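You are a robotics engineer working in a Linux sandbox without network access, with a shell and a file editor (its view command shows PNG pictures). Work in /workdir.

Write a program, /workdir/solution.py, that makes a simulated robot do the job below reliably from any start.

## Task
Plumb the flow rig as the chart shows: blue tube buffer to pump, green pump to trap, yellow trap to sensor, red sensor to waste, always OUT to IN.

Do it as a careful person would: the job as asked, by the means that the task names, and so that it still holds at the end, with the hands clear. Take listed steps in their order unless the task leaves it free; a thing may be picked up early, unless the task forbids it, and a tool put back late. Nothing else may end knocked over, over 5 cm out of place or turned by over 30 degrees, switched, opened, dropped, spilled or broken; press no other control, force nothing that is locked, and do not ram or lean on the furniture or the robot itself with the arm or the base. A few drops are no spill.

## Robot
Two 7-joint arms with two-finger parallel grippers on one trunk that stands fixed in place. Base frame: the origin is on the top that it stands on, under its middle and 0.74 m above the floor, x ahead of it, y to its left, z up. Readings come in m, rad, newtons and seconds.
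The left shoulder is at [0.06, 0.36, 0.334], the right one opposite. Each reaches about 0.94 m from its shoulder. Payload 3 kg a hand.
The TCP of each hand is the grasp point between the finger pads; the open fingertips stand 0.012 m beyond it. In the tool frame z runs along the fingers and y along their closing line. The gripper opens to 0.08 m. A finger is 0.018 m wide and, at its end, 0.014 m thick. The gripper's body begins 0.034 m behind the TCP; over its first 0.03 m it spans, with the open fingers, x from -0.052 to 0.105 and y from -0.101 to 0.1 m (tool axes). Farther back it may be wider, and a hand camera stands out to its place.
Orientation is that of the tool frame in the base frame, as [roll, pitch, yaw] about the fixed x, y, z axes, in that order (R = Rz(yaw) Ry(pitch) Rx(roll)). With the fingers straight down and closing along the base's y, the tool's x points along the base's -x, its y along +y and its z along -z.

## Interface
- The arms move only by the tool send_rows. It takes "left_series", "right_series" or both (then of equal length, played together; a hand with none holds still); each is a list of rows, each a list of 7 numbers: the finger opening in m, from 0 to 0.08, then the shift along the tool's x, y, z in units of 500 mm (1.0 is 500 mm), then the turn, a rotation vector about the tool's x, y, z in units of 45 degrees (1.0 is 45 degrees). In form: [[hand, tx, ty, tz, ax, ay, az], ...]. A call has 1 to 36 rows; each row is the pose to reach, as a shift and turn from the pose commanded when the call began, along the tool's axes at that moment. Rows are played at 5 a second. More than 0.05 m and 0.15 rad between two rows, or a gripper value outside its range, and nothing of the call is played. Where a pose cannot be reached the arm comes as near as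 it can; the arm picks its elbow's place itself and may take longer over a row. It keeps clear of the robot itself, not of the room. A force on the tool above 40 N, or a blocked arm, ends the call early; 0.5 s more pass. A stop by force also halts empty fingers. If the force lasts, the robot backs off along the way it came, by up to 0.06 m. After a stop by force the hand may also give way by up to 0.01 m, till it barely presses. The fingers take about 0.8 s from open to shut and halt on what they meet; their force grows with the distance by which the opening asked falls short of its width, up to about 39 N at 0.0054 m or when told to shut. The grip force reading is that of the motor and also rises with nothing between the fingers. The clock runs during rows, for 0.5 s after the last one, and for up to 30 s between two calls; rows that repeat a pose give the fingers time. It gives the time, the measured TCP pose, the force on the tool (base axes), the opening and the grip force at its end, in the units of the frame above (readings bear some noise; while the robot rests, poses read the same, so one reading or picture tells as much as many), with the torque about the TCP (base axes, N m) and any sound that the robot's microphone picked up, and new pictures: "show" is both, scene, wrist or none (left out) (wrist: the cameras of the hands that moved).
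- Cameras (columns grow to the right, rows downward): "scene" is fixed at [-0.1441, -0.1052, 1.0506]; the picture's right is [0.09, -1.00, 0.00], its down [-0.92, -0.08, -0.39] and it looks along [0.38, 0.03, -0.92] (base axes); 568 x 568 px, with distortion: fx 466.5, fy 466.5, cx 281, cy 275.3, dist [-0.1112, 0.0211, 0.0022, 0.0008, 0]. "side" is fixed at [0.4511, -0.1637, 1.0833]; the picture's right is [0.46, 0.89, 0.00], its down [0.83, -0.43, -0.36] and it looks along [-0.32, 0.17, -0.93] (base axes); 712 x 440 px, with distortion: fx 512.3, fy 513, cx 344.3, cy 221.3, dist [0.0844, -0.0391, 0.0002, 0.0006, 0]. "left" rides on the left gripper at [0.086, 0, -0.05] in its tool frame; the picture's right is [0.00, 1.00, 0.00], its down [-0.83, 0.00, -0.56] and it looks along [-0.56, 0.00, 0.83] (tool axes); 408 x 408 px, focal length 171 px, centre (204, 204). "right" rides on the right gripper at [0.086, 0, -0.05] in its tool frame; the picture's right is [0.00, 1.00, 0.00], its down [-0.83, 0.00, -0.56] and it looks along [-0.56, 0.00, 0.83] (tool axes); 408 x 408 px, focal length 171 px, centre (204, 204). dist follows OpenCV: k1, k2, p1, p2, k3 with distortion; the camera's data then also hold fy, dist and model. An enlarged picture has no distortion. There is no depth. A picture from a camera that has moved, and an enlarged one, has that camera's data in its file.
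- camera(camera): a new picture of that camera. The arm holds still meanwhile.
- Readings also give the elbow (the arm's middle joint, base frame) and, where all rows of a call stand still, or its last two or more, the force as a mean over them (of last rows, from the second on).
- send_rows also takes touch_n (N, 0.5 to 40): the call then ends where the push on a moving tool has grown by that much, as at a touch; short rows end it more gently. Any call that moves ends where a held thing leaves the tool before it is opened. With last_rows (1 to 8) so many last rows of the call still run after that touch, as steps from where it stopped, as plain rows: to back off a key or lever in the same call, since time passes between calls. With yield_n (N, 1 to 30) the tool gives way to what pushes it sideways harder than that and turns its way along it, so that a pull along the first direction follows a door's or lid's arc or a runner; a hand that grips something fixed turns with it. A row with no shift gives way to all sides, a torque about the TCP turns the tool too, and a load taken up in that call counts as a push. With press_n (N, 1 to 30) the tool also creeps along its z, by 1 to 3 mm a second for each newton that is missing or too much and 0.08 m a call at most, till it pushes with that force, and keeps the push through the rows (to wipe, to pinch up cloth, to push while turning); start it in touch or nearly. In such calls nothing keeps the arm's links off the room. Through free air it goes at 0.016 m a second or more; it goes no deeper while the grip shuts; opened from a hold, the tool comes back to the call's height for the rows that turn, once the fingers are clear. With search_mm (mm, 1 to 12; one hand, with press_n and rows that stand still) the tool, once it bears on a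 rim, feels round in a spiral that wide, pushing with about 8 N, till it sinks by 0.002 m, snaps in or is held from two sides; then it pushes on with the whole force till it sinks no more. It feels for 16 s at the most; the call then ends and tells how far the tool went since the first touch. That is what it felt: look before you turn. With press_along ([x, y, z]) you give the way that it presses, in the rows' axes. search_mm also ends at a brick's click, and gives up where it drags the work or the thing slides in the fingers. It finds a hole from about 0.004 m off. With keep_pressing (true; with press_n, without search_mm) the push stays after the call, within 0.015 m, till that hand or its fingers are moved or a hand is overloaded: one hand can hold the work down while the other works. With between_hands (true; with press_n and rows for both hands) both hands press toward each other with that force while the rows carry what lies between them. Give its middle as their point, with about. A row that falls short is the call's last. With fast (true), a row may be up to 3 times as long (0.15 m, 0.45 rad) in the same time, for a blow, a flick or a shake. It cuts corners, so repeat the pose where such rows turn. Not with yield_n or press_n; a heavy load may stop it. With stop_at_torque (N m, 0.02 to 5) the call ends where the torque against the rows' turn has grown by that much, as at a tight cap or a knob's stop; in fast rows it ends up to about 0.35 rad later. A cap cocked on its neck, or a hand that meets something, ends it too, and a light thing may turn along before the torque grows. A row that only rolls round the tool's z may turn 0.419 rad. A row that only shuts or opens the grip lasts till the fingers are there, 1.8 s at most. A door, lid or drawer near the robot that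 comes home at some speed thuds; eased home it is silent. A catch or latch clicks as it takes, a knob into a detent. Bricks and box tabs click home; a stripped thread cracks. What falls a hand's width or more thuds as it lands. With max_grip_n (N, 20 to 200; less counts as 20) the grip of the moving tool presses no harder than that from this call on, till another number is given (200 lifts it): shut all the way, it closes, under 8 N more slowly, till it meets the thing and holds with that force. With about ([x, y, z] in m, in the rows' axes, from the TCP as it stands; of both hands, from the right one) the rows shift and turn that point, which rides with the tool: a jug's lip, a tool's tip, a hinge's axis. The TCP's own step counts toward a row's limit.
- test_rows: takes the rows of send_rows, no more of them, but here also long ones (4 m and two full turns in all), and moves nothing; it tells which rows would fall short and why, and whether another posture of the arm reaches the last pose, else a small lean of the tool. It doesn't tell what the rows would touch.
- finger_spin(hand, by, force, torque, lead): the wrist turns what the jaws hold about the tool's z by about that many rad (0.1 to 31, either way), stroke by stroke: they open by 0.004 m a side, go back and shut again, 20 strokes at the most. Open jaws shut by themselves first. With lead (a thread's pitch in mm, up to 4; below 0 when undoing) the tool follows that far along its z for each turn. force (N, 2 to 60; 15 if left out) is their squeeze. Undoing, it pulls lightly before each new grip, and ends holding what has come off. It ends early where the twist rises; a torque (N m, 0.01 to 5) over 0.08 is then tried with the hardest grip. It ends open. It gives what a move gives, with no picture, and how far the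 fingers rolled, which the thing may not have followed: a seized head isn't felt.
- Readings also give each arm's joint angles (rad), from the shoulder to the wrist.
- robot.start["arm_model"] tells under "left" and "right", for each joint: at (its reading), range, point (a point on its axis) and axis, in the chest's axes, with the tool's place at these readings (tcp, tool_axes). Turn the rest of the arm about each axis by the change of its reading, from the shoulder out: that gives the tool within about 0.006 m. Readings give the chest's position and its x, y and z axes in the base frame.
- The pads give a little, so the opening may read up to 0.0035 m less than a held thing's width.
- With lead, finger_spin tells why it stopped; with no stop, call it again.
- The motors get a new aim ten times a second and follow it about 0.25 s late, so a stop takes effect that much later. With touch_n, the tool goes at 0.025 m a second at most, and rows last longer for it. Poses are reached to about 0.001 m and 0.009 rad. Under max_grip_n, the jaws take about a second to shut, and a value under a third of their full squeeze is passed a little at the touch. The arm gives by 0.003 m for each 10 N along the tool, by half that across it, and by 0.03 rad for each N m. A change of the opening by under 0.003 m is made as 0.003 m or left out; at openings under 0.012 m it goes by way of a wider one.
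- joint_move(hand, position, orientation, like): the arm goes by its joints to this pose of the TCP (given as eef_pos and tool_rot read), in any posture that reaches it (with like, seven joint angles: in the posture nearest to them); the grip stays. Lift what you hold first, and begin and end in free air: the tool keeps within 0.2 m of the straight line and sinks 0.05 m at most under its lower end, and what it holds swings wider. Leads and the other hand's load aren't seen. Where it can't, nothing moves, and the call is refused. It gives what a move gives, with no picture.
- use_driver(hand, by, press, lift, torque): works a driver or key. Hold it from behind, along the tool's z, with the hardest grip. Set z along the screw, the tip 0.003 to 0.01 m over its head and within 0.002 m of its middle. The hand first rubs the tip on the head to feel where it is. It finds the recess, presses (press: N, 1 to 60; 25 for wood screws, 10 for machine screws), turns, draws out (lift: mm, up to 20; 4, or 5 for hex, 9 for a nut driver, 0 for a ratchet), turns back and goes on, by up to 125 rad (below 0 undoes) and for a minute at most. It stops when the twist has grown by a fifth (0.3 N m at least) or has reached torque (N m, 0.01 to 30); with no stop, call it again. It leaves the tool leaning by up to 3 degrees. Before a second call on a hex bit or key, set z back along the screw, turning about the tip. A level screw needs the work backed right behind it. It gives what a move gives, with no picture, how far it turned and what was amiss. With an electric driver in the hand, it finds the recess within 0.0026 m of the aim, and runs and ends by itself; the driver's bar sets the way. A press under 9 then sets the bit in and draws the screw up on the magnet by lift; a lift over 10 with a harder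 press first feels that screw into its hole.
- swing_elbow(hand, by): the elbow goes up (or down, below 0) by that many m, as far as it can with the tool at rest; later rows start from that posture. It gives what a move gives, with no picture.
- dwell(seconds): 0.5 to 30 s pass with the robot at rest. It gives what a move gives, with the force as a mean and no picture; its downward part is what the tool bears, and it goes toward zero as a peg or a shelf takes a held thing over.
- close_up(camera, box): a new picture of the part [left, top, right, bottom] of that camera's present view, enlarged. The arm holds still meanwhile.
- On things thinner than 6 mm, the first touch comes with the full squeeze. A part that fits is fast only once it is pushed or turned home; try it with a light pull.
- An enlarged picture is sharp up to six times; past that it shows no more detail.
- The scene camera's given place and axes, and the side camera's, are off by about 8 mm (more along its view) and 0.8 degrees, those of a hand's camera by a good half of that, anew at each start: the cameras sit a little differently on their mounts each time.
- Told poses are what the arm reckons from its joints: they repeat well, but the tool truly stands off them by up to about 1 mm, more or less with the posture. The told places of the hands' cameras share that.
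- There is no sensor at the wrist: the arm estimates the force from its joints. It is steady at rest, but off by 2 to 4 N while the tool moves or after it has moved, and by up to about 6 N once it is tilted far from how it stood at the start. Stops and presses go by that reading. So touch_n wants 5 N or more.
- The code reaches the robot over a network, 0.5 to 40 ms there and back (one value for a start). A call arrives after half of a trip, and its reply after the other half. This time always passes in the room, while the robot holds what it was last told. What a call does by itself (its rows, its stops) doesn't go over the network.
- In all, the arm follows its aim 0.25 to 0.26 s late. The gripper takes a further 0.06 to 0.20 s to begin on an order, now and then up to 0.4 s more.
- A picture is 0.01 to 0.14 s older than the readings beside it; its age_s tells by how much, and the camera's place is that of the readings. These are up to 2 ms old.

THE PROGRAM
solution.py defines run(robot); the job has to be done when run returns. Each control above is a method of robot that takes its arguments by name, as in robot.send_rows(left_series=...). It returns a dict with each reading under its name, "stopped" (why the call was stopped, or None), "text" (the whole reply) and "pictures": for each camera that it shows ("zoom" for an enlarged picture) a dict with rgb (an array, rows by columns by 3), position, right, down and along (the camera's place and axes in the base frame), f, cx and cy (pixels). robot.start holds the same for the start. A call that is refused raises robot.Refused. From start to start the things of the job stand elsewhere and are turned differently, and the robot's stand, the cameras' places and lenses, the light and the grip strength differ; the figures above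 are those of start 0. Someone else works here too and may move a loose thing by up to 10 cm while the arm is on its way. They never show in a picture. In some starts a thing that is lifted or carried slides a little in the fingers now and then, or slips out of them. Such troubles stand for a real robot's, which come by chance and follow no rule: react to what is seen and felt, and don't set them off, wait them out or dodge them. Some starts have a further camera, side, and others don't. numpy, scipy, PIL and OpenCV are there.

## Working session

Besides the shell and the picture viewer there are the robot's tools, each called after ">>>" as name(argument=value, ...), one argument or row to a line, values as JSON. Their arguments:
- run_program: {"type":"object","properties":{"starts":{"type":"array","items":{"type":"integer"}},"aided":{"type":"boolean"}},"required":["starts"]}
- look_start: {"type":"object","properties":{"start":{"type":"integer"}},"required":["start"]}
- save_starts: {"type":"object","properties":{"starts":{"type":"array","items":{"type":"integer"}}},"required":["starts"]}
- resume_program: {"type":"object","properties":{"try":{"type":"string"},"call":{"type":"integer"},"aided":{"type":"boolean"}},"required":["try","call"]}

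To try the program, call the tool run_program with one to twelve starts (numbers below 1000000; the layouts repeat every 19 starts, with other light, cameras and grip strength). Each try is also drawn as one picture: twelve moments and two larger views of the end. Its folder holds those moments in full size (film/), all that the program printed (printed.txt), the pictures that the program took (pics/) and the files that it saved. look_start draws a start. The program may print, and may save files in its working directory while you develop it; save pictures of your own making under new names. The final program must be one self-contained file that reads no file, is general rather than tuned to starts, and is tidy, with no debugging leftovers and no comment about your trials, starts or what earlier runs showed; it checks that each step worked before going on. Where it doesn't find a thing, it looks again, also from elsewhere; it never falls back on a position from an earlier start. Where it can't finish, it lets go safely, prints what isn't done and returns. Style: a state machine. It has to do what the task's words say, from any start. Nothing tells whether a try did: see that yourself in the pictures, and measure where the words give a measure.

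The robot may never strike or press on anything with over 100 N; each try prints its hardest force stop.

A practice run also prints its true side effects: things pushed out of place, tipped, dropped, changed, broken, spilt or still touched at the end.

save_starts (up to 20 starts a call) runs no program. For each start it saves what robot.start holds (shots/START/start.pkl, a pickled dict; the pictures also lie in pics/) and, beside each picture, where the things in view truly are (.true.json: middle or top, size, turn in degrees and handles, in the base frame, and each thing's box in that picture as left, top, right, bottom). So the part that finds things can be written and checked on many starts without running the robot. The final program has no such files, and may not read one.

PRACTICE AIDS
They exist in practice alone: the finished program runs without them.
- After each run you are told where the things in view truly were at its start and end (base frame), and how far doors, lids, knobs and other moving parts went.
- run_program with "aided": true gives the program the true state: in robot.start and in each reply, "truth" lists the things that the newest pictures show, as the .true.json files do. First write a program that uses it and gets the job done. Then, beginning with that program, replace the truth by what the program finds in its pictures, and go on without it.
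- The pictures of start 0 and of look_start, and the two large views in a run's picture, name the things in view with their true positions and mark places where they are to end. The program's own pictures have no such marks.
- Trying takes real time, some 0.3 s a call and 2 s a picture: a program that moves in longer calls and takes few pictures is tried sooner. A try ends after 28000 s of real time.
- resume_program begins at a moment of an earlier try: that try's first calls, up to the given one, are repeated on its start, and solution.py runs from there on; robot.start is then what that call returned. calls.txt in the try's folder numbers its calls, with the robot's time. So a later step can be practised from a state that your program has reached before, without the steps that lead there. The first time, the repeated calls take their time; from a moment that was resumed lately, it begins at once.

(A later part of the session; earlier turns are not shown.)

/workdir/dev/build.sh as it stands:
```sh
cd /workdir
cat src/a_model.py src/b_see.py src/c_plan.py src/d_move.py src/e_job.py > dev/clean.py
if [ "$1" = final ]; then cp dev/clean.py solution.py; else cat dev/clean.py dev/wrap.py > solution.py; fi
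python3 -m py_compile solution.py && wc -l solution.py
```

>>> run_program(
  starts=[3000,3001,3002,3003,3004,3005,3006,3007,3008,3009,3010,3011],
)

```text
start 3000: the program ran to its end; ended at 772 s after 516 calls; force stops 0; side effects: none; picture: runs/060_start3000/film.png
truly, at the start (base frame, m): yellow tube middle [0.062, 0.147, 0.003]; yellow connector middle [0.135, 0.224, 0.007], turned -57.0 degrees; yellow connector middle [0.162, 0.182, 0.007], turned -57.0 degrees; red tube middle [0.156, 0.076, 0.003]; red connector middle [0.262, 0.062, 0.007], turned -111.0 degrees; red connector middle [0.244, 0.015, 0.007], turned -111.0 degrees; blue tube middle [0.154, -0.076, 0.003]; blue connector middle [0.25, -0.03, 0.007], turned -78.0 degrees; blue connector middle [0.26, -0.079, 0.007], turned -78.0 degrees; green tube middle [0.076, -0.188, 0.003]; green connector middle [0.162, -0.125, 0.007], turned -67.0 degrees; green connector middle [0.181, -0.171, 0.007], turned -67.0 degrees; plumbing chart middle [0.512, -0.054, 0.133], turned -90.0 degrees
truly, at the end (base frame, m): yellow tube middle [0.178, 0.004, 0.022]; yellow connector middle [0.269, 0.086, 0.047], turned -90.0 degrees; yellow connector middle [0.269, -0.086, 0.047], turned -90.0 degrees; red tube middle [0.171, -0.181, 0.023]; red connector middle [0.269, -0.138, 0.047], turned -90.0 degrees; red connector middle [0.269, -0.224, 0.047], turned -91.0 degrees; blue tube middle [0.18, 0.125, 0.024]; blue connector middle [0.269, 0.224, 0.047], turned -90.0 degrees; blue connector middle [0.269, 0.026, 0.047], turned -90.0 degrees; green tube middle [0.175, 0.056, 0.025]; green connector middle [0.269, 0.138, 0.047], turned -90.0 degrees; green connector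 middle [0.269, -0.026, 0.047], turned -90.0 degrees
All four tubes are plugged in.

start 3001: the program ran to its end; ended at 1422 s after 938 calls; force stops 0; side effects: none; picture: runs/060_start3001/film.png
truly, at the start (base frame, m): yellow tube middle [0.019, 0.139, 0.003]; yellow connector middle [0.117, 0.181, 0.007], turned -80.0 degrees; yellow connector middle [0.125, 0.132, 0.007], turned -80.0 degrees; red tube middle [0.145, 0.04, 0.003]; red connector middle [0.222, 0.113, 0.007], turned -60.0 degrees; red connector middle [0.247, 0.07, 0.007], turned -60.0 degrees; blue tube middle [0.076, -0.116, 0.004]; blue connector middle [0.146, -0.036, 0.006], turned -55.0 degrees; blue connector middle [0.175, -0.077, 0.007], turned -55.0 degrees; green tube middle [0.107, -0.163, 0.004]; green connector middle [0.207, -0.201, 0.007], turned -124.0 degrees; green connector middle [0.179, -0.242, 0.007], turned -124.0 degrees; plumbing chart middle [0.517, -0.01, 0.133], turned -93.0 degrees
truly, at the end (base frame, m): yellow tube middle [0.176, 0.002, 0.026]; yellow connector middle [0.269, 0.086, 0.047], turned -90.0 degrees; yellow connector middle [0.269, -0.086, 0.047], turned -90.0 degrees; red tube middle [0.172, -0.188, 0.022]; red connector middle [0.269, -0.138, 0.047], turned -90.0 degrees; red connector middle [0.269, -0.224, 0.047], turned -90.0 degrees; blue tube middle [0.179, 0.123, 0.026]; blue connector middle [0.269, 0.224, 0.047], turned -89.0 degrees; blue connector middle [0.269, 0.026, 0.046], turned -89.0 degrees; green tube middle [0.177, 0.057, 0.023]; green connector middle [0.269, 0.138, 0.047], turned -90.0 degrees; green connector middle [0.269, -0.026, 0.047], turned -90.0 degrees
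lay_out: the tube is caught
All four tubes are plugged in.

start 3002: the program ran to its end; ended at 818 s after 566 calls; force stops 0; side effects: none; picture: runs/060_start3002/film.png
truly, at the start (base frame, m): yellow tube middle [0.149, 0.188, 0.003]; yellow connector middle [0.249, 0.223, 0.007], turned -84.0 degrees; yellow connector middle [0.254, 0.173, 0.007], turned -84.0 degrees; red tube middle [0.149, 0.017, 0.003]; red connector middle [0.247, 0.064, 0.007], turned -75.0 degrees; red connector middle [0.253, 0.018, 0.007], turned -75.0 degrees; blue tube middle [0.14, -0.062, 0.003]; blue connector middle [0.247, -0.047, 0.007], turned -92.0 degrees; blue connector middle [0.239, -0.093, 0.007], turned -94.0 degrees; green tube middle [0.035, -0.101, 0.004]; green connector middle [0.134, -0.059, 0.007], turned -80.0 degrees; green connector middle [0.141, -0.112, 0.007], turned -82.0 degrees; plumbing chart middle [0.519, 0.045, 0.133], turned -86.0 degrees
truly, at the end (base frame, m): yellow tube middle [0.179, 0.007, 0.023]; yellow connector middle [0.269, 0.086, 0.047], turned -90.0 degrees; yellow connector middle [0.269, -0.086, 0.047], turned -91.0 degrees; red tube middle [0.171, -0.183, 0.023]; red connector middle [0.269, -0.138, 0.047], turned -90.0 degrees; red connector middle [0.269, -0.224, 0.047], turned -90.0 degrees; blue tube middle [0.18, 0.125, 0.024]; blue connector middle [0.269, 0.224, 0.047], turned -90.0 degrees; blue connector middle [0.269, 0.026, 0.047], turned -90.0 degrees; green tube middle [0.175, 0.056, 0.025]; green connector middle [0.269, 0.138, 0.047], turned -90.0 degrees; green connector middle [0.269, -0.026, 0.047], turned -90.0 degrees
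All four tubes are plugged in.

start 3003: the program ran to its end; ended at 733 s after 481 calls; force stops 0; side effects: none; picture: runs/060_start3003/film.png
truly, at the start (base frame, m): yellow tube middle [0.069, 0.117, 0.004]; yellow connector middle [0.142, 0.193, 0.007], turned -60.0 degrees; yellow connector middle [0.17, 0.155, 0.007], turned -57.0 degrees; red tube middle [0.132, 0.077, 0.003]; red connector middle [0.232, 0.041, 0.007], turned -123.0 degrees; red connector middle [0.204, -0.001, 0.007], turned -123.0 degrees; blue tube middle [0.156, -0.051, 0.003]; blue connector middle [0.26, -0.076, 0.007], turned -117.0 degrees; blue connector middle [0.237, -0.121, 0.007], turned -117.0 degrees; green tube middle [0.113, -0.227, 0.003]; green connector middle [0.215, -0.199, 0.007], turned -88.0 degrees; green connector middle [0.217, -0.249, 0.007], turned -88.0 degrees; plumbing chart middle [0.517, -0.031, 0.133], turned -88.0 degrees
truly, at the end (base frame, m): yellow tube middle [0.178, 0.004, 0.023]; yellow connector middle [0.269, 0.086, 0.047], turned -90.0 degrees; yellow connector middle [0.269, -0.086, 0.047], turned -90.0 degrees; red tube middle [0.172, -0.184, 0.021]; red connector middle [0.269, -0.138, 0.047], turned -90.0 degrees; red connector middle [0.269, -0.224, 0.047], turned -91.0 degrees; blue tube middle [0.18, 0.125, 0.025]; blue connector middle [0.269, 0.224, 0.047], turned -90.0 degrees; blue connector middle [0.269, 0.026, 0.047], turned -90.0 degrees; green tube middle [0.175, 0.056, 0.025]; green connector middle [0.269, 0.138, 0.047], turned -90.0 degrees; green connector middle [0.269, -0.026, 0.047], turned -90.0 degrees
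All four tubes are plugged in.

start 3004: the program ran to its end; ended at 689 s after 447 calls; force stops 0; side effects: none; picture: runs/060_start3004/film.png
truly, at the start (base frame, m): yellow tube middle [0.024, 0.2, 0.003]; yellow connector middle [0.131, 0.192, 0.007], turned -108.0 degrees; yellow connector middle [0.115, 0.144, 0.007], turned -108.0 degrees; red tube middle [0.125, 0.005, 0.005]; red connector middle [0.214, 0.067, 0.007], turned -71.0 degrees; red connector middle [0.231, 0.014, 0.007], turned -70.0 degrees; blue tube middle [0.137, 0.01, 0.004]; blue connector middle [0.238, -0.027, 0.006], turned -124.0 degrees; blue connector middle [0.209, -0.068, 0.006], turned -123.0 degrees; green tube middle [0.059, -0.181, 0.003]; green connector middle [0.162, -0.155, 0.007], turned -90.0 degrees; green connector middle [0.163, -0.205, 0.007], turned -90.0 degrees; plumbing chart middle [0.522, -0.006, 0.133], turned -88.0 degrees
truly, at the end (base frame, m): yellow tube middle [0.176, 0.002, 0.025]; yellow connector middle [0.269, 0.086, 0.047], turned -90.0 degrees; yellow connector middle [0.269, -0.086, 0.047], turned -89.0 degrees; red tube middle [0.171, -0.183, 0.022]; red connector middle [0.269, -0.138, 0.047], turned -90.0 degrees; red connector middle [0.269, -0.224, 0.047], turned -90.0 degrees; blue tube middle [0.18, 0.125, 0.024]; blue connector middle [0.269, 0.224, 0.047], turned -90.0 degrees; blue connector middle [0.269, 0.026, 0.047], turned -90.0 degrees; green tube middle [0.175, 0.056, 0.025]; green connector middle [0.269, 0.138, 0.047], turned -90.0 degrees; green connector middle [0.269, -0.026, 0.047], turned -90.0 degrees
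All four tubes are plugged in.

start 3005: the program ran to its end; ended at 651 s after 483 calls; force stops 0; side effects: none; picture: runs/060_start3005/film.png
truly, at the start (base frame, m): yellow tube middle [0.054, 0.146, 0.005]; yellow connector middle [0.151, 0.167, 0.007], turned -99.0 degrees; yellow connector middle [0.164, 0.122, 0.007], turned -92.0 degrees; red tube middle [0.124, 0.156, 0.003]; red connector middle [0.218, 0.208, 0.007], turned -74.0 degrees; red connector middle [0.23, 0.159, 0.007], turned -75.0 degrees; blue tube middle [0.139, -0.094, 0.003]; blue connector middle [0.225, -0.03, 0.007], turned -67.0 degrees; blue connector middle [0.244, -0.076, 0.007], turned -67.0 degrees; green tube middle [0.085, -0.156, 0.004]; green connector middle [0.17, -0.092, 0.007], turned -67.0 degrees; green connector middle [0.19, -0.138, 0.007], turned -66.0 degrees; plumbing chart middle [0.511, 0.031, 0.133], turned -93.0 degrees
truly, at the end (base frame, m): yellow tube middle [0.176, 0.052, 0.025]; yellow connector middle [0.269, 0.136, 0.047], turned -90.0 degrees; yellow connector middle [0.269, -0.036, 0.047], turned -89.0 degrees; red tube middle [0.171, -0.136, 0.022]; red connector middle [0.269, -0.088, 0.047], turned -90.0 degrees; red connector middle [0.269, -0.174, 0.047], turned -90.0 degrees; blue tube middle [0.18, 0.175, 0.024]; blue connector middle [0.269, 0.274, 0.047], turned -89.0 degrees; blue connector middle [0.269, 0.076, 0.047], turned -90.0 degrees; green tube middle [0.175, 0.106, 0.025]; green connector middle [0.269, 0.188, 0.047], turned -89.0 degrees; green connector middle [0.269, 0.024, 0.047], turned -90.0 degrees
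All four tubes are plugged in.

start 3006: the program ran to its end; ended at 793 s after 538 calls; force stops 0; side effects: none; picture: runs/060_start3006/film.png
truly, at the start (base frame, m): yellow tube middle [0.156, 0.175, 0.003]; yellow connector middle [0.259, 0.204, 0.007], turned -88.0 degrees; yellow connector middle [0.261, 0.154, 0.007], turned -88.0 degrees; red tube middle [0.122, -0.02, 0.003]; red connector middle [0.193, 0.059, 0.007], turned -55.0 degrees; red connector middle [0.221, 0.018, 0.007], turned -55.0 degrees; blue tube middle [0.071, -0.113, 0.003]; blue connector middle [0.17, -0.073, 0.007], turned -81.0 degrees; blue connector middle [0.177, -0.122, 0.007], turned -81.0 degrees; green tube middle [0.066, -0.188, 0.003]; green connector middle [0.17, -0.166, 0.007], turned -92.0 degrees; green connector middle [0.169, -0.216, 0.007], turned -92.0 degrees; plumbing chart middle [0.52, 0.038, 0.133], turned -90.0 degrees
truly, at the end (base frame, m): yellow tube middle [0.176, 0.001, 0.026]; yellow connector middle [0.269, 0.086, 0.047], turned -90.0 degrees; yellow connector middle [0.269, -0.086, 0.047], turned -90.0 degrees; red tube middle [0.17, -0.188, 0.026]; red connector middle [0.269, -0.138, 0.047], turned -90.0 degrees; red connector middle [0.269, -0.224, 0.047], turned -90.0 degrees; blue tube middle [0.18, 0.124, 0.024]; blue connector middle [0.269, 0.224, 0.047], turned -90.0 degrees; blue connector middle [0.269, 0.026, 0.047], turned -90.0 degrees; green tube middle [0.175, 0.056, 0.025]; green connector middle [0.269, 0.138, 0.047], turned -90.0 degrees; green connector middle [0.269, -0.026, 0.047], turned -90.0 degrees
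All four tubes are plugged in.

start 3007: the program ran to its end; ended at 932 s after 628 calls; force stops 0; side effects: none; picture: runs/060_start3007/film.png
truly, at the start (base frame, m): yellow tube middle [0.088, 0.118, 0.004]; yellow connector middle [0.179, 0.173, 0.007], turned -73.0 degrees; yellow connector middle [0.195, 0.126, 0.007], turned -73.0 degrees; red tube middle [0.162, 0.117, 0.003]; red connector middle [0.242, 0.188, 0.007], turned -62.0 degrees; red connector middle [0.265, 0.143, 0.007], turned -62.0 degrees; blue tube middle [0.111, -0.078, 0.003]; blue connector middle [0.216, -0.059, 0.007], turned -94.0 degrees; blue connector middle [0.213, -0.109, 0.007], turned -94.0 degrees; green tube middle [0.058, -0.185, 0.003]; green connector middle [0.145, -0.123, 0.007], turned -68.0 degrees; green connector middle [0.164, -0.169, 0.007], turned -68.0 degrees; plumbing chart middle [0.532, -0.052, 0.133], turned -91.0 degrees
truly, at the end (base frame, m): yellow tube middle [0.176, 0.003, 0.026]; yellow connector middle [0.269, 0.086, 0.047], turned -90.0 degrees; yellow connector middle [0.269, -0.086, 0.047], turned -90.0 degrees; red tube middle [0.171, -0.187, 0.022]; red connector middle [0.269, -0.138, 0.047], turned -90.0 degrees; red connector middle [0.269, -0.224, 0.046], turned -90.0 degrees; blue tube middle [0.18, 0.124, 0.024]; blue connector middle [0.269, 0.224, 0.047], turned -90.0 degrees; blue connector middle [0.269, 0.026, 0.047], turned -90.0 degrees; green tube middle [0.175, 0.056, 0.025]; green connector middle [0.269, 0.138, 0.047], turned -90.0 degrees; green connector middle [0.269, -0.026, 0.047], turned -90.0 degrees
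carry: stopped in row 10 (right hand): the held thing left the tool; the commanded pose is now the measured one
All four tubes are plugged in.

start 3008: the program ran to its end; ended at 1095 s after 722 calls; force stops 0; side effects: none; picture: runs/060_start3008/film.png
truly, at the start (base frame, m): yellow tube middle [0.084, 0.117, 0.004]; yellow connector middle [0.157, 0.195, 0.007], turned -57.0 degrees; yellow connector middle [0.185, 0.154, 0.007], turned -59.0 degrees; red tube middle [0.101, 0.074, 0.004]; red connector middle [0.216, 0.074, 0.007], turned -99.0 degrees; red connector middle [0.187, 0.024, 0.007], turned -99.0 degrees; blue tube middle [0.076, -0.106, 0.003]; blue connector middle [0.179, -0.079, 0.007], turned -89.0 degrees; blue connector middle [0.18, -0.129, 0.007], turned -89.0 degrees; green tube middle [0.146, -0.151, 0.003]; green connector middle [0.255, -0.138, 0.007], turned -124.0 degrees; green connector middle [0.228, -0.179, 0.007], turned -124.0 degrees; plumbing chart middle [0.519, 0.09, 0.133], turned -94.0 degrees
truly, at the end (base frame, m): yellow tube middle [0.191, 0.002, 0.03]; yellow connector middle [0.269, -0.086, 0.047], turned -90.0 degrees; yellow connector middle [0.269, 0.086, 0.047], turned -90.0 degrees; red tube middle [0.17, -0.182, 0.024]; red connector middle [0.269, -0.224, 0.047], turned 90.0 degrees; red connector middle [0.269, -0.138, 0.046], turned 90.0 degrees; blue tube middle [0.18, 0.126, 0.025]; blue connector middle [0.269, 0.224, 0.047], turned -90.0 degrees; blue connector middle [0.269, 0.026, 0.047], turned -90.0 degrees; green tube middle [0.182, 0.037, 0.026]; green connector middle [0.269, 0.138, 0.047], turned -90.0 degrees; green connector middle [0.268, -0.026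, 0.047], turned -90.0 degrees
lay_out: the tube is caught
All four tubes are plugged in.

start 3009: the program ran to its end; ended at 1382 s after 907 calls; force stops 0; side effects: none; picture: runs/060_start3009/film.png
truly, at the start (base frame, m): yellow tube middle [0.083, 0.178, 0.003]; yellow connector middle [0.189, 0.176, 0.007], turned -105.0 degrees; yellow connector middle [0.177, 0.128, 0.007], turned -105.0 degrees; red tube middle [0.061, 0.094, 0.003]; red connector middle [0.167, 0.081, 0.007], turned -110.0 degrees; red connector middle [0.149, 0.035, 0.007], turned -111.0 degrees; blue tube middle [0.135, 0.02, 0.003]; blue connector middle [0.239, 0.041, 0.007], turned -92.0 degrees; blue connector middle [0.237, -0.009, 0.007], turned -92.0 degrees; green tube middle [0.131, -0.12, 0.003]; green connector middle [0.228, -0.165, 0.007], turned -128.0 degrees; green connector middle [0.197, -0.204, 0.007], turned -128.0 degrees; plumbing chart middle [0.513, 0.035, 0.133], turned -92.0 degrees
truly, at the end (base frame, m): yellow tube middle [0.176, 0.001, 0.025]; yellow connector middle [0.269, 0.086, 0.047], turned -90.0 degrees; yellow connector middle [0.269, -0.086, 0.047], turned -90.0 degrees; red tube middle [0.188, -0.187, 0.035]; red connector middle [0.269, -0.138, 0.047], turned 89.0 degrees; red connector middle [0.269, -0.224, 0.047], turned 91.0 degrees; blue tube middle [0.18, 0.125, 0.024]; blue connector middle [0.269, 0.224, 0.047], turned -90.0 degrees; blue connector middle [0.269, 0.026, 0.047], turned -90.0 degrees; green tube middle [0.175, 0.056, 0.024]; green connector middle [0.269, 0.138, 0.047], turned -90.0 degrees; green connector middle [0.268, -0.026, 0.046], turned -89.0 degrees
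All four tubes are plugged in.

start 3010: the program ran to its end; ended at 720 s after 464 calls; force stops 0; side effects: none; picture: runs/060_start3010/film.png
truly, at the start (base frame, m): yellow tube middle [-0.003, 0.181, 0.003]; yellow connector middle [0.104, 0.18, 0.007], turned -104.0 degrees; yellow connector middle [0.092, 0.131, 0.007], turned -104.0 degrees; red tube middle [0.118, 0.076, 0.003]; red connector middle [0.217, 0.116, 0.007], turned -81.0 degrees; red connector middle [0.225, 0.067, 0.007], turned -81.0 degrees; blue tube middle [0.156, 0.001, 0.003]; blue connector middle [0.262, -0.002, 0.007], turned -105.0 degrees; blue connector middle [0.249, -0.05, 0.007], turned -105.0 degrees; green tube middle [0.052, -0.141, 0.003]; green connector middle [0.159, -0.136, 0.007], turned -101.0 degrees; green connector middle [0.149, -0.185, 0.007], turned -101.0 degrees; plumbing chart middle [0.516, -0.032, 0.133], turned -93.0 degrees
truly, at the end (base frame, m): yellow tube middle [0.176, 0.004, 0.026]; yellow connector middle [0.269, 0.086, 0.047], turned -90.0 degrees; yellow connector middle [0.269, -0.086, 0.047], turned -91.0 degrees; red tube middle [0.171, -0.184, 0.022]; red connector middle [0.269, -0.138, 0.047], turned -91.0 degrees; red connector middle [0.269, -0.224, 0.047], turned -90.0 degrees; blue tube middle [0.18, 0.124, 0.025]; blue connector middle [0.269, 0.224, 0.047], turned -89.0 degrees; blue connector middle [0.269, 0.026, 0.047], turned -90.0 degrees; green tube middle [0.175, 0.056, 0.025]; green connector middle [0.269, 0.138, 0.047], turned -89.0 degrees; green connector middle [0.269, -0.026, 0.047], turned -90.0 degrees
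All four tubes are plugged in.

start 3011: the program ran to its end; ended at 812 s after 531 calls; force stops 0; side effects: none; picture: runs/060_start3011/film.png
truly, at the start (base frame, m): yellow tube middle [0.021, 0.147, 0.005]; yellow connector middle [0.126, 0.165, 0.007], turned -95.0 degrees; yellow connector middle [0.124, 0.117, 0.007], turned -92.0 degrees; red tube middle [0.106, 0.124, 0.003]; red connector middle [0.203, 0.08, 0.007], turned -128.0 degrees; red connector middle [0.172, 0.04, 0.007], turned -128.0 degrees; blue tube middle [0.121, -0.099, 0.003]; blue connector middle [0.195, -0.022, 0.007], turned -57.0 degrees; blue connector middle [0.222, -0.064, 0.007], turned -57.0 degrees; green tube middle [0.078, -0.202, 0.003]; green connector middle [0.185, -0.195, 0.007], turned -100.0 degrees; green connector middle [0.176, -0.244, 0.007], turned -100.0 degrees; plumbing chart middle [0.522, -0.015, 0.133], turned -89.0 degrees
truly, at the end (base frame, m): yellow tube middle [0.176, 0.003, 0.025]; yellow connector middle [0.269, 0.086, 0.047], turned -89.0 degrees; yellow connector middle [0.269, -0.086, 0.047], turned -90.0 degrees; red tube middle [0.172, -0.185, 0.022]; red connector middle [0.269, -0.138, 0.047], turned -90.0 degrees; red connector middle [0.269, -0.224, 0.047], turned -90.0 degrees; blue tube middle [0.18, 0.125, 0.024]; blue connector middle [0.269, 0.224, 0.047], turned -90.0 degrees; blue connector middle [0.269, 0.026, 0.047], turned -90.0 degrees; green tube middle [0.175, 0.056, 0.025]; green connector middle [0.269, 0.138, 0.047], turned -89.0 degrees; green connector middle [0.269, -0.026, 0.047], turned -90.0 degrees
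stow: it found no way there; nothing moved
All four tubes are plugged in.
```

View /workdir/runs/060_start3009/film.png

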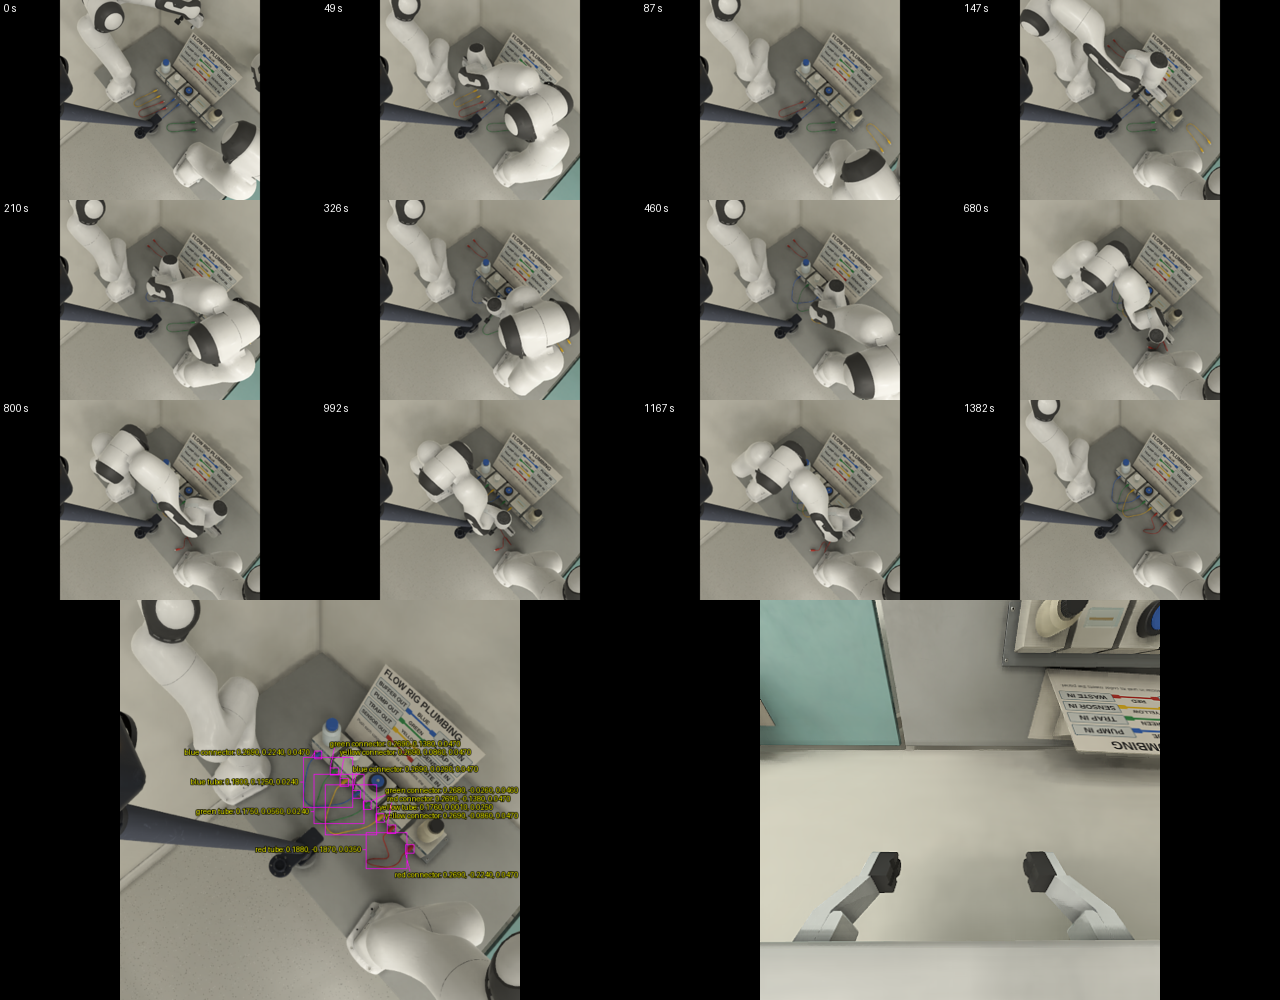

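```bash
cd /workdir && cp solution.py dev/final_060.py && ls runs/060_start3001 && head -c 1500 runs/060_start3001/calls.txt && grep -c . runs/060_start3001/calls.txt && grep -n "refus\|no way" runs/060_start3011/calls.txt | head
```

```text
calls.txt
film
film.png
pics
printed.txt
solution.py
1 3.0 s send_rows
2 5.3 s joint_move
3 7.9 s send_rows
4 10.3 s joint_move
5 12.6 s joint_move
6 13.9 s send_rows
7 13.9 s camera
8 15.4 s test_rows
9 17.3 s send_rows
10 17.4 s close_up
11 17.4 s test_rows
12 20.2 s send_rows
13 20.2 s close_up
14 20.2 s test_rows
15 22.0 s send_rows
16 22.0 s close_up
17 22.1 s test_rows
18 24.0 s send_rows
19 24.0 s close_up
20 24.3 s test_rows
21 26.0 s send_rows
22 28.8 s joint_move
23 31.0 s joint_move
24 32.3 s send_rows
25 32.4 s camera
26 33.8 s test_rows
27 35.8 s send_rows
28 35.8 s close_up
29 35.9 s test_rows
30 38.6 s send_rows
31 38.6 s close_up
32 38.7 s test_rows
33 40.4 s send_rows
34 40.5 s close_up
35 40.5 s test_rows
36 42.4 s send_rows
37 42.5 s close_up
38 42.7 s test_rows
39 44.4 s send_rows
40 44.5 s camera
41 44.8 s test_rows
42 46.5 s send_rows
43 46.5 s close_up
44 46.6 s test_rows
45 48.1 s send_rows
46 48.1 s close_up
47 48.2 s test_rows
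48 50.1 s send_rows
49 50.2 s close_up
50 54.9 s test_rows
51 54.9 s test_rows
52 57.3 s send_rows
53 57.3 s close_up
54 59.9 s send_rows
55 61.3 s send_rows
56 62.6 s send_rows
57 62.6 s test_rows
58 66.5 s send_rows
59 68.6 s joint_move
60 70.2 s joint_move
61 72.3 s joint_move
62 74.3 s joint_move
63 77.0 s joint_move
64 77.1 s test_rows
65 81.4 s send_rows
66 83.1 s send_rows
67 84.2 s send_rows
68 84.3 s test_rows
69 88.6 s send_rows
70 91.3 s joint_move
71 93.5 s joint_move
72 93.6 s test_rows
73 95.1 s send_rows
74 95.1 s camera
75 95.4 s test_rows
76 96.7 s send_rows
77 9938
```

```bash
cd /workdir && sh dev/build.sh
```

```text
2010 solution.py
```

>>> run_program(
  starts=[3001,3009,3011,3008,2137,2138,2139,2140,2141,2142,2143,2144],
  aided=true,
)

```text
start 3001: the program ran to its end; ended at 1554 s after 1043 calls; force stops 0; side effects: none; picture: runs/061_start3001/film.png
truly, at the start (base frame, m): yellow tube middle [0.019, 0.139, 0.003]; yellow connector middle [0.117, 0.181, 0.007], turned -80.0 degrees; yellow connector middle [0.125, 0.132, 0.007], turned -80.0 degrees; red tube middle [0.145, 0.04, 0.003]; red connector middle [0.222, 0.113, 0.007], turned -60.0 degrees; red connector middle [0.247, 0.07, 0.007], turned -60.0 degrees; blue tube middle [0.076, -0.116, 0.004]; blue connector middle [0.146, -0.036, 0.006], turned -55.0 degrees; blue connector middle [0.175, -0.077, 0.007], turned -55.0 degrees; green tube middle [0.107, -0.163, 0.004]; green connector middle [0.207, -0.201, 0.007], turned -124.0 degrees; green connector middle [0.179, -0.242, 0.007], turned -124.0 degrees; plumbing chart middle [0.517, -0.01, 0.133], turned -93.0 degrees
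truly, at the end (base frame, m): yellow tube middle [0.176, 0.003, 0.025]; yellow connector middle [0.269, 0.086, 0.047], turned -90.0 degrees; yellow connector middle [0.269, -0.086, 0.047], turned -90.0 degrees; red tube middle [0.172, -0.182, 0.022]; red connector middle [0.269, -0.138, 0.047], turned -90.0 degrees; red connector middle [0.269, -0.224, 0.047], turned -90.0 degrees; blue tube middle [0.18, 0.121, 0.026]; blue connector middle [0.269, 0.224, 0.047], turned -89.0 degrees; blue connector middle [0.268, 0.026, 0.047], turned -90.0 degrees; green tube middle [0.191, 0.059, 0.027]; green connector middle [0.269, -0.026, 0.047], turned -90.0 degrees; green connector middle [0.268, 0.138, 0.047], turned -88.0 degrees
All four tubes are plugged in.
0:svtLvtP 1:svtP 2:svtsvsvtssvtLsvtP 3:svtLsvtLsvtLsvtLsvtLsvtLsvtLsvtLsvtLsvtLsvtLsvtLsvtLsvtPULsvtP 4:svtSsvtFP 5:svtLvtP 6:svtLsvtPI 7:svtSsvtFP

start 3009: the program ran to its end; ended at 777 s after 610 calls; force stops 0; side effects: none; picture: runs/061_start3009/film.png
truly, at the start (base frame, m): yellow tube middle [0.083, 0.178, 0.003]; yellow connector middle [0.189, 0.176, 0.007], turned -105.0 degrees; yellow connector middle [0.177, 0.128, 0.007], turned -105.0 degrees; red tube middle [0.061, 0.094, 0.003]; red connector middle [0.167, 0.081, 0.007], turned -110.0 degrees; red connector middle [0.149, 0.035, 0.007], turned -111.0 degrees; blue tube middle [0.135, 0.02, 0.003]; blue connector middle [0.239, 0.041, 0.007], turned -92.0 degrees; blue connector middle [0.237, -0.009, 0.007], turned -92.0 degrees; green tube middle [0.131, -0.12, 0.003]; green connector middle [0.228, -0.165, 0.007], turned -128.0 degrees; green connector middle [0.197, -0.204, 0.007], turned -128.0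 degrees; plumbing chart middle [0.513, 0.035, 0.133], turned -92.0 degrees
truly, at the end (base frame, m): yellow tube middle [0.176, 0.003, 0.026]; yellow connector middle [0.269, 0.086, 0.047], turned -90.0 degrees; yellow connector middle [0.269, -0.086, 0.047], turned -90.0 degrees; red tube middle [0.173, -0.186, 0.019]; red connector middle [0.269, -0.138, 0.047], turned -90.0 degrees; red connector middle [0.269, -0.224, 0.047], turned -90.0 degrees; blue tube middle [0.18, 0.125, 0.024]; blue connector middle [0.269, 0.224, 0.047], turned -90.0 degrees; blue connector middle [0.269, 0.026, 0.047], turned -90.0 degrees; green tube middle [0.175, 0.056, 0.025]; green connector middle [0.269, 0.138, 0.047], turned -90.0 degrees; green connector middle [0.269, -0.026, 0.047], turned -90.0 degrees
All four tubes are plugged in.
0:svtP 1:svtP 2:svtP 3:svtLsvtP 4:svtSsvtFP 5:svtP 6:svtPI 7:svtSsvtFLvtLvtLsvtP

start 3011: the program ran to its end; ended at 675 s after 439 calls; force stops 0; side effects: none; picture: runs/061_start3011/film.png
truly, at the start (base frame, m): yellow tube middle [0.021, 0.147, 0.005]; yellow connector middle [0.126, 0.165, 0.007], turned -95.0 degrees; yellow connector middle [0.124, 0.117, 0.007], turned -92.0 degrees; red tube middle [0.106, 0.124, 0.003]; red connector middle [0.203, 0.08, 0.007], turned -128.0 degrees; red connector middle [0.172, 0.04, 0.007], turned -128.0 degrees; blue tube middle [0.121, -0.099, 0.003]; blue connector middle [0.195, -0.022, 0.007], turned -57.0 degrees; blue connector middle [0.222, -0.064, 0.007], turned -57.0 degrees; green tube middle [0.078, -0.202, 0.003]; green connector middle [0.185, -0.195, 0.007], turned -100.0 degrees; green connector middle [0.176, -0.244, 0.007], turned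 -100.0 degrees; plumbing chart middle [0.522, -0.015, 0.133], turned -89.0 degrees
truly, at the end (base frame, m): yellow tube middle [0.176, 0.003, 0.025]; yellow connector middle [0.269, 0.086, 0.047], turned -90.0 degrees; yellow connector middle [0.269, -0.086, 0.047], turned -90.0 degrees; red tube middle [0.171, -0.188, 0.022]; red connector middle [0.269, -0.138, 0.047], turned -90.0 degrees; red connector middle [0.269, -0.224, 0.047], turned -89.0 degrees; blue tube middle [0.18, 0.125, 0.024]; blue connector middle [0.269, 0.224, 0.047], turned -89.0 degrees; blue connector middle [0.269, 0.026, 0.047], turned -90.0 degrees; green tube middle [0.175, 0.056, 0.025]; green connector middle [0.269, 0.138, 0.047], turned -90.0 degrees; green connector middle [0.269, -0.026, 0.047], turned -90.0 degrees
All four tubes are plugged in.
0:svtP 1:svtP 2:svtP 3:svtLsvtP 4:svtSsvtFP 5:svtP 6:svtPI 7:svtSsvtFP

start 3008: the program ran to its end; ended at 798 s after 538 calls; force stops 0; side effects: none; picture: runs/061_start3008/film.png
truly, at the start (base frame, m): yellow tube middle [0.084, 0.117, 0.004]; yellow connector middle [0.157, 0.195, 0.007], turned -57.0 degrees; yellow connector middle [0.185, 0.154, 0.007], turned -59.0 degrees; red tube middle [0.101, 0.074, 0.004]; red connector middle [0.216, 0.074, 0.007], turned -99.0 degrees; red connector middle [0.187, 0.024, 0.007], turned -99.0 degrees; blue tube middle [0.076, -0.106, 0.003]; blue connector middle [0.179, -0.079, 0.007], turned -89.0 degrees; blue connector middle [0.18, -0.129, 0.007], turned -89.0 degrees; green tube middle [0.146, -0.151, 0.003]; green connector middle [0.255, -0.138, 0.007], turned -124.0 degrees; green connector middle [0.228, -0.179, 0.007], turned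 -124.0 degrees; plumbing chart middle [0.519, 0.09, 0.133], turned -94.0 degrees
truly, at the end (base frame, m): yellow tube middle [0.177, 0.003, 0.023]; yellow connector middle [0.269, 0.086, 0.047], turned -90.0 degrees; yellow connector middle [0.269, -0.086, 0.047], turned -90.0 degrees; red tube middle [0.17, -0.182, 0.025]; red connector middle [0.269, -0.224, 0.047], turned 90.0 degrees; red connector middle [0.269, -0.138, 0.047], turned 90.0 degrees; blue tube middle [0.18, 0.125, 0.024]; blue connector middle [0.269, 0.224, 0.047], turned -90.0 degrees; blue connector middle [0.269, 0.026, 0.047], turned -90.0 degrees; green tube middle [0.181, 0.039, 0.026]; green connector middle [0.269, 0.138, 0.047], turned -90.0 degrees; green connector middle [0.269, -0.026, 0.047], turned -90.0 degrees
All four tubes are plugged in.
0:svtP 1:svtP 2:svtLsvtLsvtP 3:svtLsvtP 4:svtSsvtFP 5:svtP 6:svtLsvtPI 7:svtSsvtFP

start 2137: the program ran to its end; ended at 924 s after 617 calls; force stops 0; side effects: none; picture: runs/061_start2137/film.png
truly, at the start (base frame, m): yellow tube middle [0.021, 0.147, 0.005]; yellow connector middle [0.126, 0.165, 0.007], turned -95.0 degrees; yellow connector middle [0.124, 0.117, 0.007], turned -92.0 degrees; red tube middle [0.106, 0.124, 0.003]; red connector middle [0.203, 0.08, 0.007], turned -128.0 degrees; red connector middle [0.172, 0.04, 0.007], turned -128.0 degrees; blue tube middle [0.121, -0.099, 0.003]; blue connector middle [0.195, -0.022, 0.007], turned -57.0 degrees; blue connector middle [0.222, -0.064, 0.007], turned -57.0 degrees; green tube middle [0.078, -0.202, 0.003]; green connector middle [0.185, -0.195, 0.007], turned -100.0 degrees; green connector middle [0.176, -0.244, 0.007],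 turned -100.0 degrees; plumbing chart middle [0.522, -0.015, 0.133], turned -89.0 degrees
truly, at the end (base frame, m): yellow tube middle [0.176, 0.001, 0.025]; yellow connector middle [0.269, 0.086, 0.047], turned -90.0 degrees; yellow connector middle [0.269, -0.086, 0.047], turned -90.0 degrees; red tube middle [0.173, -0.186, 0.02]; red connector middle [0.269, -0.138, 0.047], turned -91.0 degrees; red connector middle [0.269, -0.224, 0.047], turned -91.0 degrees; blue tube middle [0.18, 0.125, 0.024]; blue connector middle [0.269, 0.224, 0.047], turned -90.0 degrees; blue connector middle [0.269, 0.026, 0.047], turned -90.0 degrees; green tube middle [0.175, 0.056, 0.025]; green connector middle [0.269, 0.138, 0.047], turned -90.0 degrees; green connector middle [0.269, -0.026, 0.047], turned -90.0 degrees
stow: it found no way there; nothing moved
All four tubes are plugged in.
0:svtPLsvtP 1:svtP 2:svtPLsvtLsvtP 3:svtLsvtP 4:svtSsvtFP 5:svtP 6:svtLsvtPI 7:svtS!svtSsvtFP

start 2138: the program ran to its end; ended at 725 s after 504 calls; force stops 0; side effects: none; picture: runs/061_start2138/film.png
truly, at the start (base frame, m): yellow tube middle [0.155, 0.105, 0.003]; yellow connector middle [0.225, 0.185, 0.007], turned -56.0 degrees; yellow connector middle [0.255, 0.145, 0.007], turned -55.0 degrees; red tube middle [0.072, 0.091, 0.005]; red connector middle [0.177, 0.071, 0.007], turned -110.0 degrees; red connector middle [0.165, 0.057, 0.007], turned -97.0 degrees; blue tube middle [0.123, -0.019, 0.003]; blue connector middle [0.221, -0.057, 0.007], turned -122.0 degrees; blue connector middle [0.195, -0.099, 0.007], turned -127.0 degrees; green tube middle [0.141, -0.197, 0.003]; green connector middle [0.248, -0.203, 0.007], turned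 -106.0 degrees; green connector middle [0.234, -0.251, 0.007], turned -106.0 degrees; plumbing chart middle [0.514, 0.004, 0.133], turned -90.0 degrees
truly, at the end (base frame, m): yellow tube middle [0.176, 0.001, 0.026]; yellow connector middle [0.269, 0.086, 0.047], turned -90.0 degrees; yellow connector middle [0.269, -0.086, 0.047], turned -90.0 degrees; red tube middle [0.171, -0.183, 0.025]; red connector middle [0.269, -0.224, 0.047], turned 90.0 degrees; red connector middle [0.269, -0.138, 0.047], turned 89.0 degrees; blue tube middle [0.18, 0.125, 0.024]; blue connector middle [0.269, 0.224, 0.047], turned -90.0 degrees; blue connector middle [0.269, 0.026, 0.047], turned -90.0 degrees; green tube middle [0.175, 0.056, 0.025]; green connector middle [0.269, 0.138, 0.047], turned -90.0 degrees; green connector middle [0.269, -0.026, 0.047], turned -90.0 degrees
All four tubes are plugged in.
0:svtP 1:svtP 2:svtP 3:svtLsvtP 4:svtSsvtFP 5:svtP 6:svtPI 7:svtLsvtLsvtSsvtFP

start 2139: the program ran to its end; ended at 840 s after 610 calls; force stops 0; side effects: none; picture: runs/061_start2139/film.png
truly, at the start (base frame, m): yellow tube middle [0.096, 0.152, 0.005]; yellow connector middle [0.165, 0.233, 0.007], turned -54.0 degrees; yellow connector middle [0.194, 0.194, 0.007], turned -53.0 degrees; red tube middle [0.105, 0.141, 0.005]; red connector middle [0.204, 0.102, 0.007], turned -126.0 degrees; red connector middle [0.174, 0.059, 0.007], turned -125.0 degrees; blue tube middle [0.058, -0.087, 0.004]; blue connector middle [0.14, -0.018, 0.007], turned -63.0 degrees; blue connector middle [0.162, -0.063, 0.007], turned -63.0 degrees; green tube middle [0.14, -0.117, 0.003]; green connector middle [0.246, -0.13, 0.007], turned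 -110.0 degrees; green connector middle [0.229, -0.177, 0.007], turned -110.0 degrees; plumbing chart middle [0.508, -0.004, 0.133], turned -91.0 degrees
truly, at the end (base frame, m): yellow tube middle [0.178, 0.002, 0.023]; yellow connector middle [0.269, 0.086, 0.047], turned -90.0 degrees; yellow connector middle [0.269, -0.086, 0.047], turned -90.0 degrees; red tube middle [0.169, -0.181, 0.026]; red connector middle [0.269, -0.138, 0.047], turned -90.0 degrees; red connector middle [0.269, -0.224, 0.047], turned -89.0 degrees; blue tube middle [0.18, 0.125, 0.024]; blue connector middle [0.269, 0.224, 0.047], turned -90.0 degrees; blue connector middle [0.269, 0.026, 0.047], turned -90.0 degrees; green tube middle [0.175, 0.056, 0.025]; green connector middle [0.269, 0.138, 0.047], turned -90.0 degrees; green connector middle [0.269, -0.026, 0.047], turned -90.0 degrees
All four tubes are plugged in.
0:svtLvtP 1:svtP 2:svtP 3:svtLsvtP 4:svtSsvtFP 5:svtP 6:svsvsvsvsvsvsvtFLsvtLsvtP 7:svsvsvssvtPI

start 2140: the program ran to its end; ended at 752 s after 497 calls; force stops 0; side effects: none; picture: runs/061_start2140/film.png
truly, at the start (base frame, m): yellow tube middle [0.109, 0.169, 0.003]; yellow connector middle [0.215, 0.185, 0.007], turned -95.0 degrees; yellow connector middle [0.21, 0.135, 0.007], turned -95.0 degrees; red tube middle [0.14, 0.003, 0.003]; red connector middle [0.217, 0.077, 0.007], turned -60.0 degrees; red connector middle [0.242, 0.033, 0.007], turned -60.0 degrees; blue tube middle [0.079, -0.122, 0.003]; blue connector middle [0.154, -0.046, 0.007], turned -58.0 degrees; blue connector middle [0.18, -0.088, 0.007], turned -58.0 degrees; green tube middle [0.135, -0.218, 0.003]; green connector middle [0.24,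 -0.234, 0.007], turned -112.0 degrees; green connector middle [0.221, -0.28, 0.007], turned -112.0 degrees; plumbing chart middle [0.514, 0.0, 0.133], turned -87.0 degrees
truly, at the end (base frame, m): yellow tube middle [0.177, 0.005, 0.024]; yellow connector middle [0.269, 0.086, 0.047], turned -90.0 degrees; yellow connector middle [0.269, -0.086, 0.047], turned -91.0 degrees; red tube middle [0.171, -0.181, 0.022]; red connector middle [0.269, -0.138, 0.047], turned -89.0 degrees; red connector middle [0.269, -0.224, 0.047], turned -90.0 degrees; blue tube middle [0.18, 0.125, 0.024]; blue connector middle [0.269, 0.224, 0.047], turned -90.0 degrees; blue connector middle [0.269, 0.026, 0.047], turned -90.0 degrees; green tube middle [0.175, 0.056, 0.025]; green connector middle [0.269, 0.138, 0.047], turned -90.0 degrees; green connector middle [0.269, -0.026, 0.047], turned -90.0 degrees
All four tubes are plugged in.
0:svtLvtP 1:svtP 2:svtP 3:svtLsvtP 4:svtSsvtFP 5:svtP 6:svtLsvtPI 7:svtSsvtFP

start 2141: the program ran to its end; ended at 841 s after 549 calls; force stops 0; side effects: none; picture: runs/061_start2141/film.png
truly, at the start (base frame, m): yellow tube middle [0.151, 0.178, 0.003]; yellow connector middle [0.254, 0.206, 0.007], turned -88.0 degrees; yellow connector middle [0.255, 0.156, 0.007], turned -88.0 degrees; red tube middle [0.149, 0.007, 0.003]; red connector middle [0.229, 0.076, 0.007], turned -69.0 degrees; red connector middle [0.257, 0.026, 0.007], turned -66.0 degrees; blue tube middle [0.142, -0.011, 0.006]; blue connector middle [0.25, -0.016, 0.007], turned -104.0 degrees; blue connector middle [0.233, -0.063, 0.007], turned -105.0 degrees; green tube middle [0.084, -0.134, 0.003]; green connector middle [0.188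, -0.158, 0.007], turned -117.0 degrees; green connector middle [0.166, -0.202, 0.007], turned -117.0 degrees; plumbing chart middle [0.528, -0.038, 0.133], turned -91.0 degrees
truly, at the end (base frame, m): yellow tube middle [0.176, 0.001, 0.026]; yellow connector middle [0.269, 0.086, 0.047], turned -90.0 degrees; yellow connector middle [0.269, -0.086, 0.047], turned -90.0 degrees; red tube middle [0.171, -0.179, 0.023]; red connector middle [0.269, -0.138, 0.047], turned -90.0 degrees; red connector middle [0.269, -0.224, 0.047], turned -90.0 degrees; blue tube middle [0.18, 0.126, 0.024]; blue connector middle [0.269, 0.224, 0.047], turned -90.0 degrees; blue connector middle [0.269, 0.026, 0.047], turned -90.0 degrees; green tube middle [0.175, 0.056, 0.025]; green connector middle [0.269, 0.138, 0.047], turned -89.0 degrees; green connector middle [0.269, -0.026, 0.047], turned -90.0 degrees
All four tubes are plugged in.
0:svtP 1:svtP 2:svtP 3:svtLsvtP 4:svtSsvtFP 5:svtLsvtPRI 6:svtLsvtLsvtPI 7:svtSsvtFP

start 2142: the program ran to its end; ended at 723 s after 484 calls; force stops 0; side effects: none; picture: runs/061_start2142/film.png
truly, at the start (base frame, m): yellow tube middle [0.08, 0.19, 0.004]; yellow connector middle [0.175, 0.243, 0.007], turned -72.0 degrees; yellow connector middle [0.182, 0.199, 0.007], turned -70.0 degrees; red tube middle [0.123, 0.137, 0.004]; red connector middle [0.223, 0.161, 0.007], turned -95.0 degrees; red connector middle [0.23, 0.109, 0.007], turned -91.0 degrees; blue tube middle [0.067, -0.118, 0.003]; blue connector middle [0.151, -0.053, 0.007], turned -66.0 degrees; blue connector middle [0.171, -0.099, 0.007], turned -66.0 degrees; green tube middle [0.137, -0.152, 0.003]; green connector middle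 [0.239, -0.11, 0.007], turned -95.0 degrees; green connector middle [0.235, -0.16, 0.007], turned -95.0 degrees; plumbing chart middle [0.507, -0.003, 0.133], turned -91.0 degrees
truly, at the end (base frame, m): yellow tube middle [0.176, 0.002, 0.024]; yellow connector middle [0.269, 0.086, 0.047], turned -90.0 degrees; yellow connector middle [0.269, -0.086, 0.047], turned -90.0 degrees; red tube middle [0.17, -0.181, 0.026]; red connector middle [0.269, -0.224, 0.047], turned 90.0 degrees; red connector middle [0.269, -0.138, 0.047], turned 90.0 degrees; blue tube middle [0.18, 0.125, 0.024]; blue connector middle [0.269, 0.224, 0.047], turned -90.0 degrees; blue connector middle [0.269, 0.026, 0.046], turned -90.0 degrees; green tube middle [0.176, 0.047, 0.025]; green connector middle [0.269, 0.138, 0.047], turned -90.0 degrees; green connector middle [0.268, -0.026, 0.046], turned -90.0 degrees
All four tubes are plugged in.
0:svtLvtP 1:svtP 2:svtLsvtP 3:svtP 4:svtSsvtFP 5:svtsvtP 6:svtPI 7:svtSsvtFP

start 2143: the program ran to its end; ended at 707 s after 472 calls; force stops 0; side effects: none; picture: runs/061_start2143/film.png
truly, at the start (base frame, m): yellow tube middle [0.134, 0.146, 0.005]; yellow connector middle [0.229, 0.199, 0.007], turned -73.0 degrees; yellow connector middle [0.238, 0.149, 0.007], turned -74.0 degrees; red tube middle [0.099, 0.075, 0.004]; red connector middle [0.2, 0.053, 0.007], turned -118.0 degrees; red connector middle [0.185, 0.009, 0.007], turned -115.0 degrees; blue tube middle [0.121, -0.09, 0.003]; blue connector middle [0.228, -0.082, 0.007], turned -99.0 degrees; blue connector middle [0.22, -0.131, 0.007], turned -99.0 degrees; green tube middle [0.009, -0.2, 0.003]; green connector middle [0.097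, -0.139, 0.007], turned -69.0 degrees; green connector middle [0.114, -0.186, 0.007], turned -69.0 degrees; plumbing chart middle [0.526, 0.012, 0.133], turned -89.0 degrees
truly, at the end (base frame, m): yellow tube middle [0.176, 0.002, 0.026]; yellow connector middle [0.269, 0.086, 0.047], turned -89.0 degrees; yellow connector middle [0.269, -0.086, 0.047], turned -90.0 degrees; red tube middle [0.171, -0.184, 0.022]; red connector middle [0.269, -0.138, 0.047], turned -90.0 degrees; red connector middle [0.269, -0.224, 0.047], turned -90.0 degrees; blue tube middle [0.18, 0.125, 0.024]; blue connector middle [0.269, 0.224, 0.047], turned -90.0 degrees; blue connector middle [0.269, 0.026, 0.047], turned -90.0 degrees; green tube middle [0.175, 0.056, 0.025]; green connector middle [0.269, 0.138, 0.047], turned -90.0 degrees; green connector middle [0.269, -0.026, 0.047], turned -90.0 degrees
All four tubes are plugged in.
0:svtP 1:svtP 2:svtP 3:svtLvtP 4:svtSsvsvtFP 5:svtLvtP 6:svtPI 7:svtSsvtFP

start 2144: the program ran to its end; ended at 736 s after 575 calls; force stops 1, the hardest at 40 N; side effects: none; picture: runs/061_start2144/film.png
truly, at the start (base frame, m): yellow tube middle [0.077, 0.197, 0.004]; yellow connector middle [0.174, 0.243, 0.007], turned -77.0 degrees; yellow connector middle [0.181, 0.2, 0.007], turned -75.0 degrees; red tube middle [0.144, 0.163, 0.003]; red connector middle [0.25, 0.175, 0.007], turned -96.0 degrees; red connector middle [0.244, 0.126, 0.007], turned -97.0 degrees; blue tube middle [0.117, 0.069, 0.003]; blue connector middle [0.223, 0.057, 0.007], turned -110.0 degrees; blue connector middle [0.206, 0.01, 0.007], turned -110.0 degrees; green tube middle [0.137, -0.192, 0.003]; green connector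 middle [0.243, -0.196, 0.007], turned -106.0 degrees; green connector middle [0.23, -0.244, 0.007], turned -106.0 degrees; plumbing chart middle [0.517, 0.011, 0.133], turned -86.0 degrees
truly, at the end (base frame, m): yellow tube middle [0.177, 0.003, 0.023]; yellow connector middle [0.269, 0.086, 0.047], turned -89.0 degrees; yellow connector middle [0.269, -0.086, 0.047], turned -90.0 degrees; red tube middle [0.171, -0.182, 0.022]; red connector middle [0.269, -0.138, 0.047], turned -90.0 degrees; red connector middle [0.269, -0.224, 0.047], turned -90.0 degrees; blue tube middle [0.18, 0.126, 0.024]; blue connector middle [0.269, 0.224, 0.047], turned -90.0 degrees; blue connector middle [0.269, 0.026, 0.047], turned -90.0 degrees; green tube middle [0.175, 0.056, 0.025]; green connector middle [0.269, 0.138, 0.047], turned -90.0 degrees; green connector middle [0.269, -0.026, 0.047], turned -90.0 degrees
All four tubes are plugged in.
0:svtP 1:svtP 2:svtP 3:svtLsvtP 4:svtSsvtFP 5:svtP 6:svtLsvtLsvtPI 7:svtSsvtFP
```

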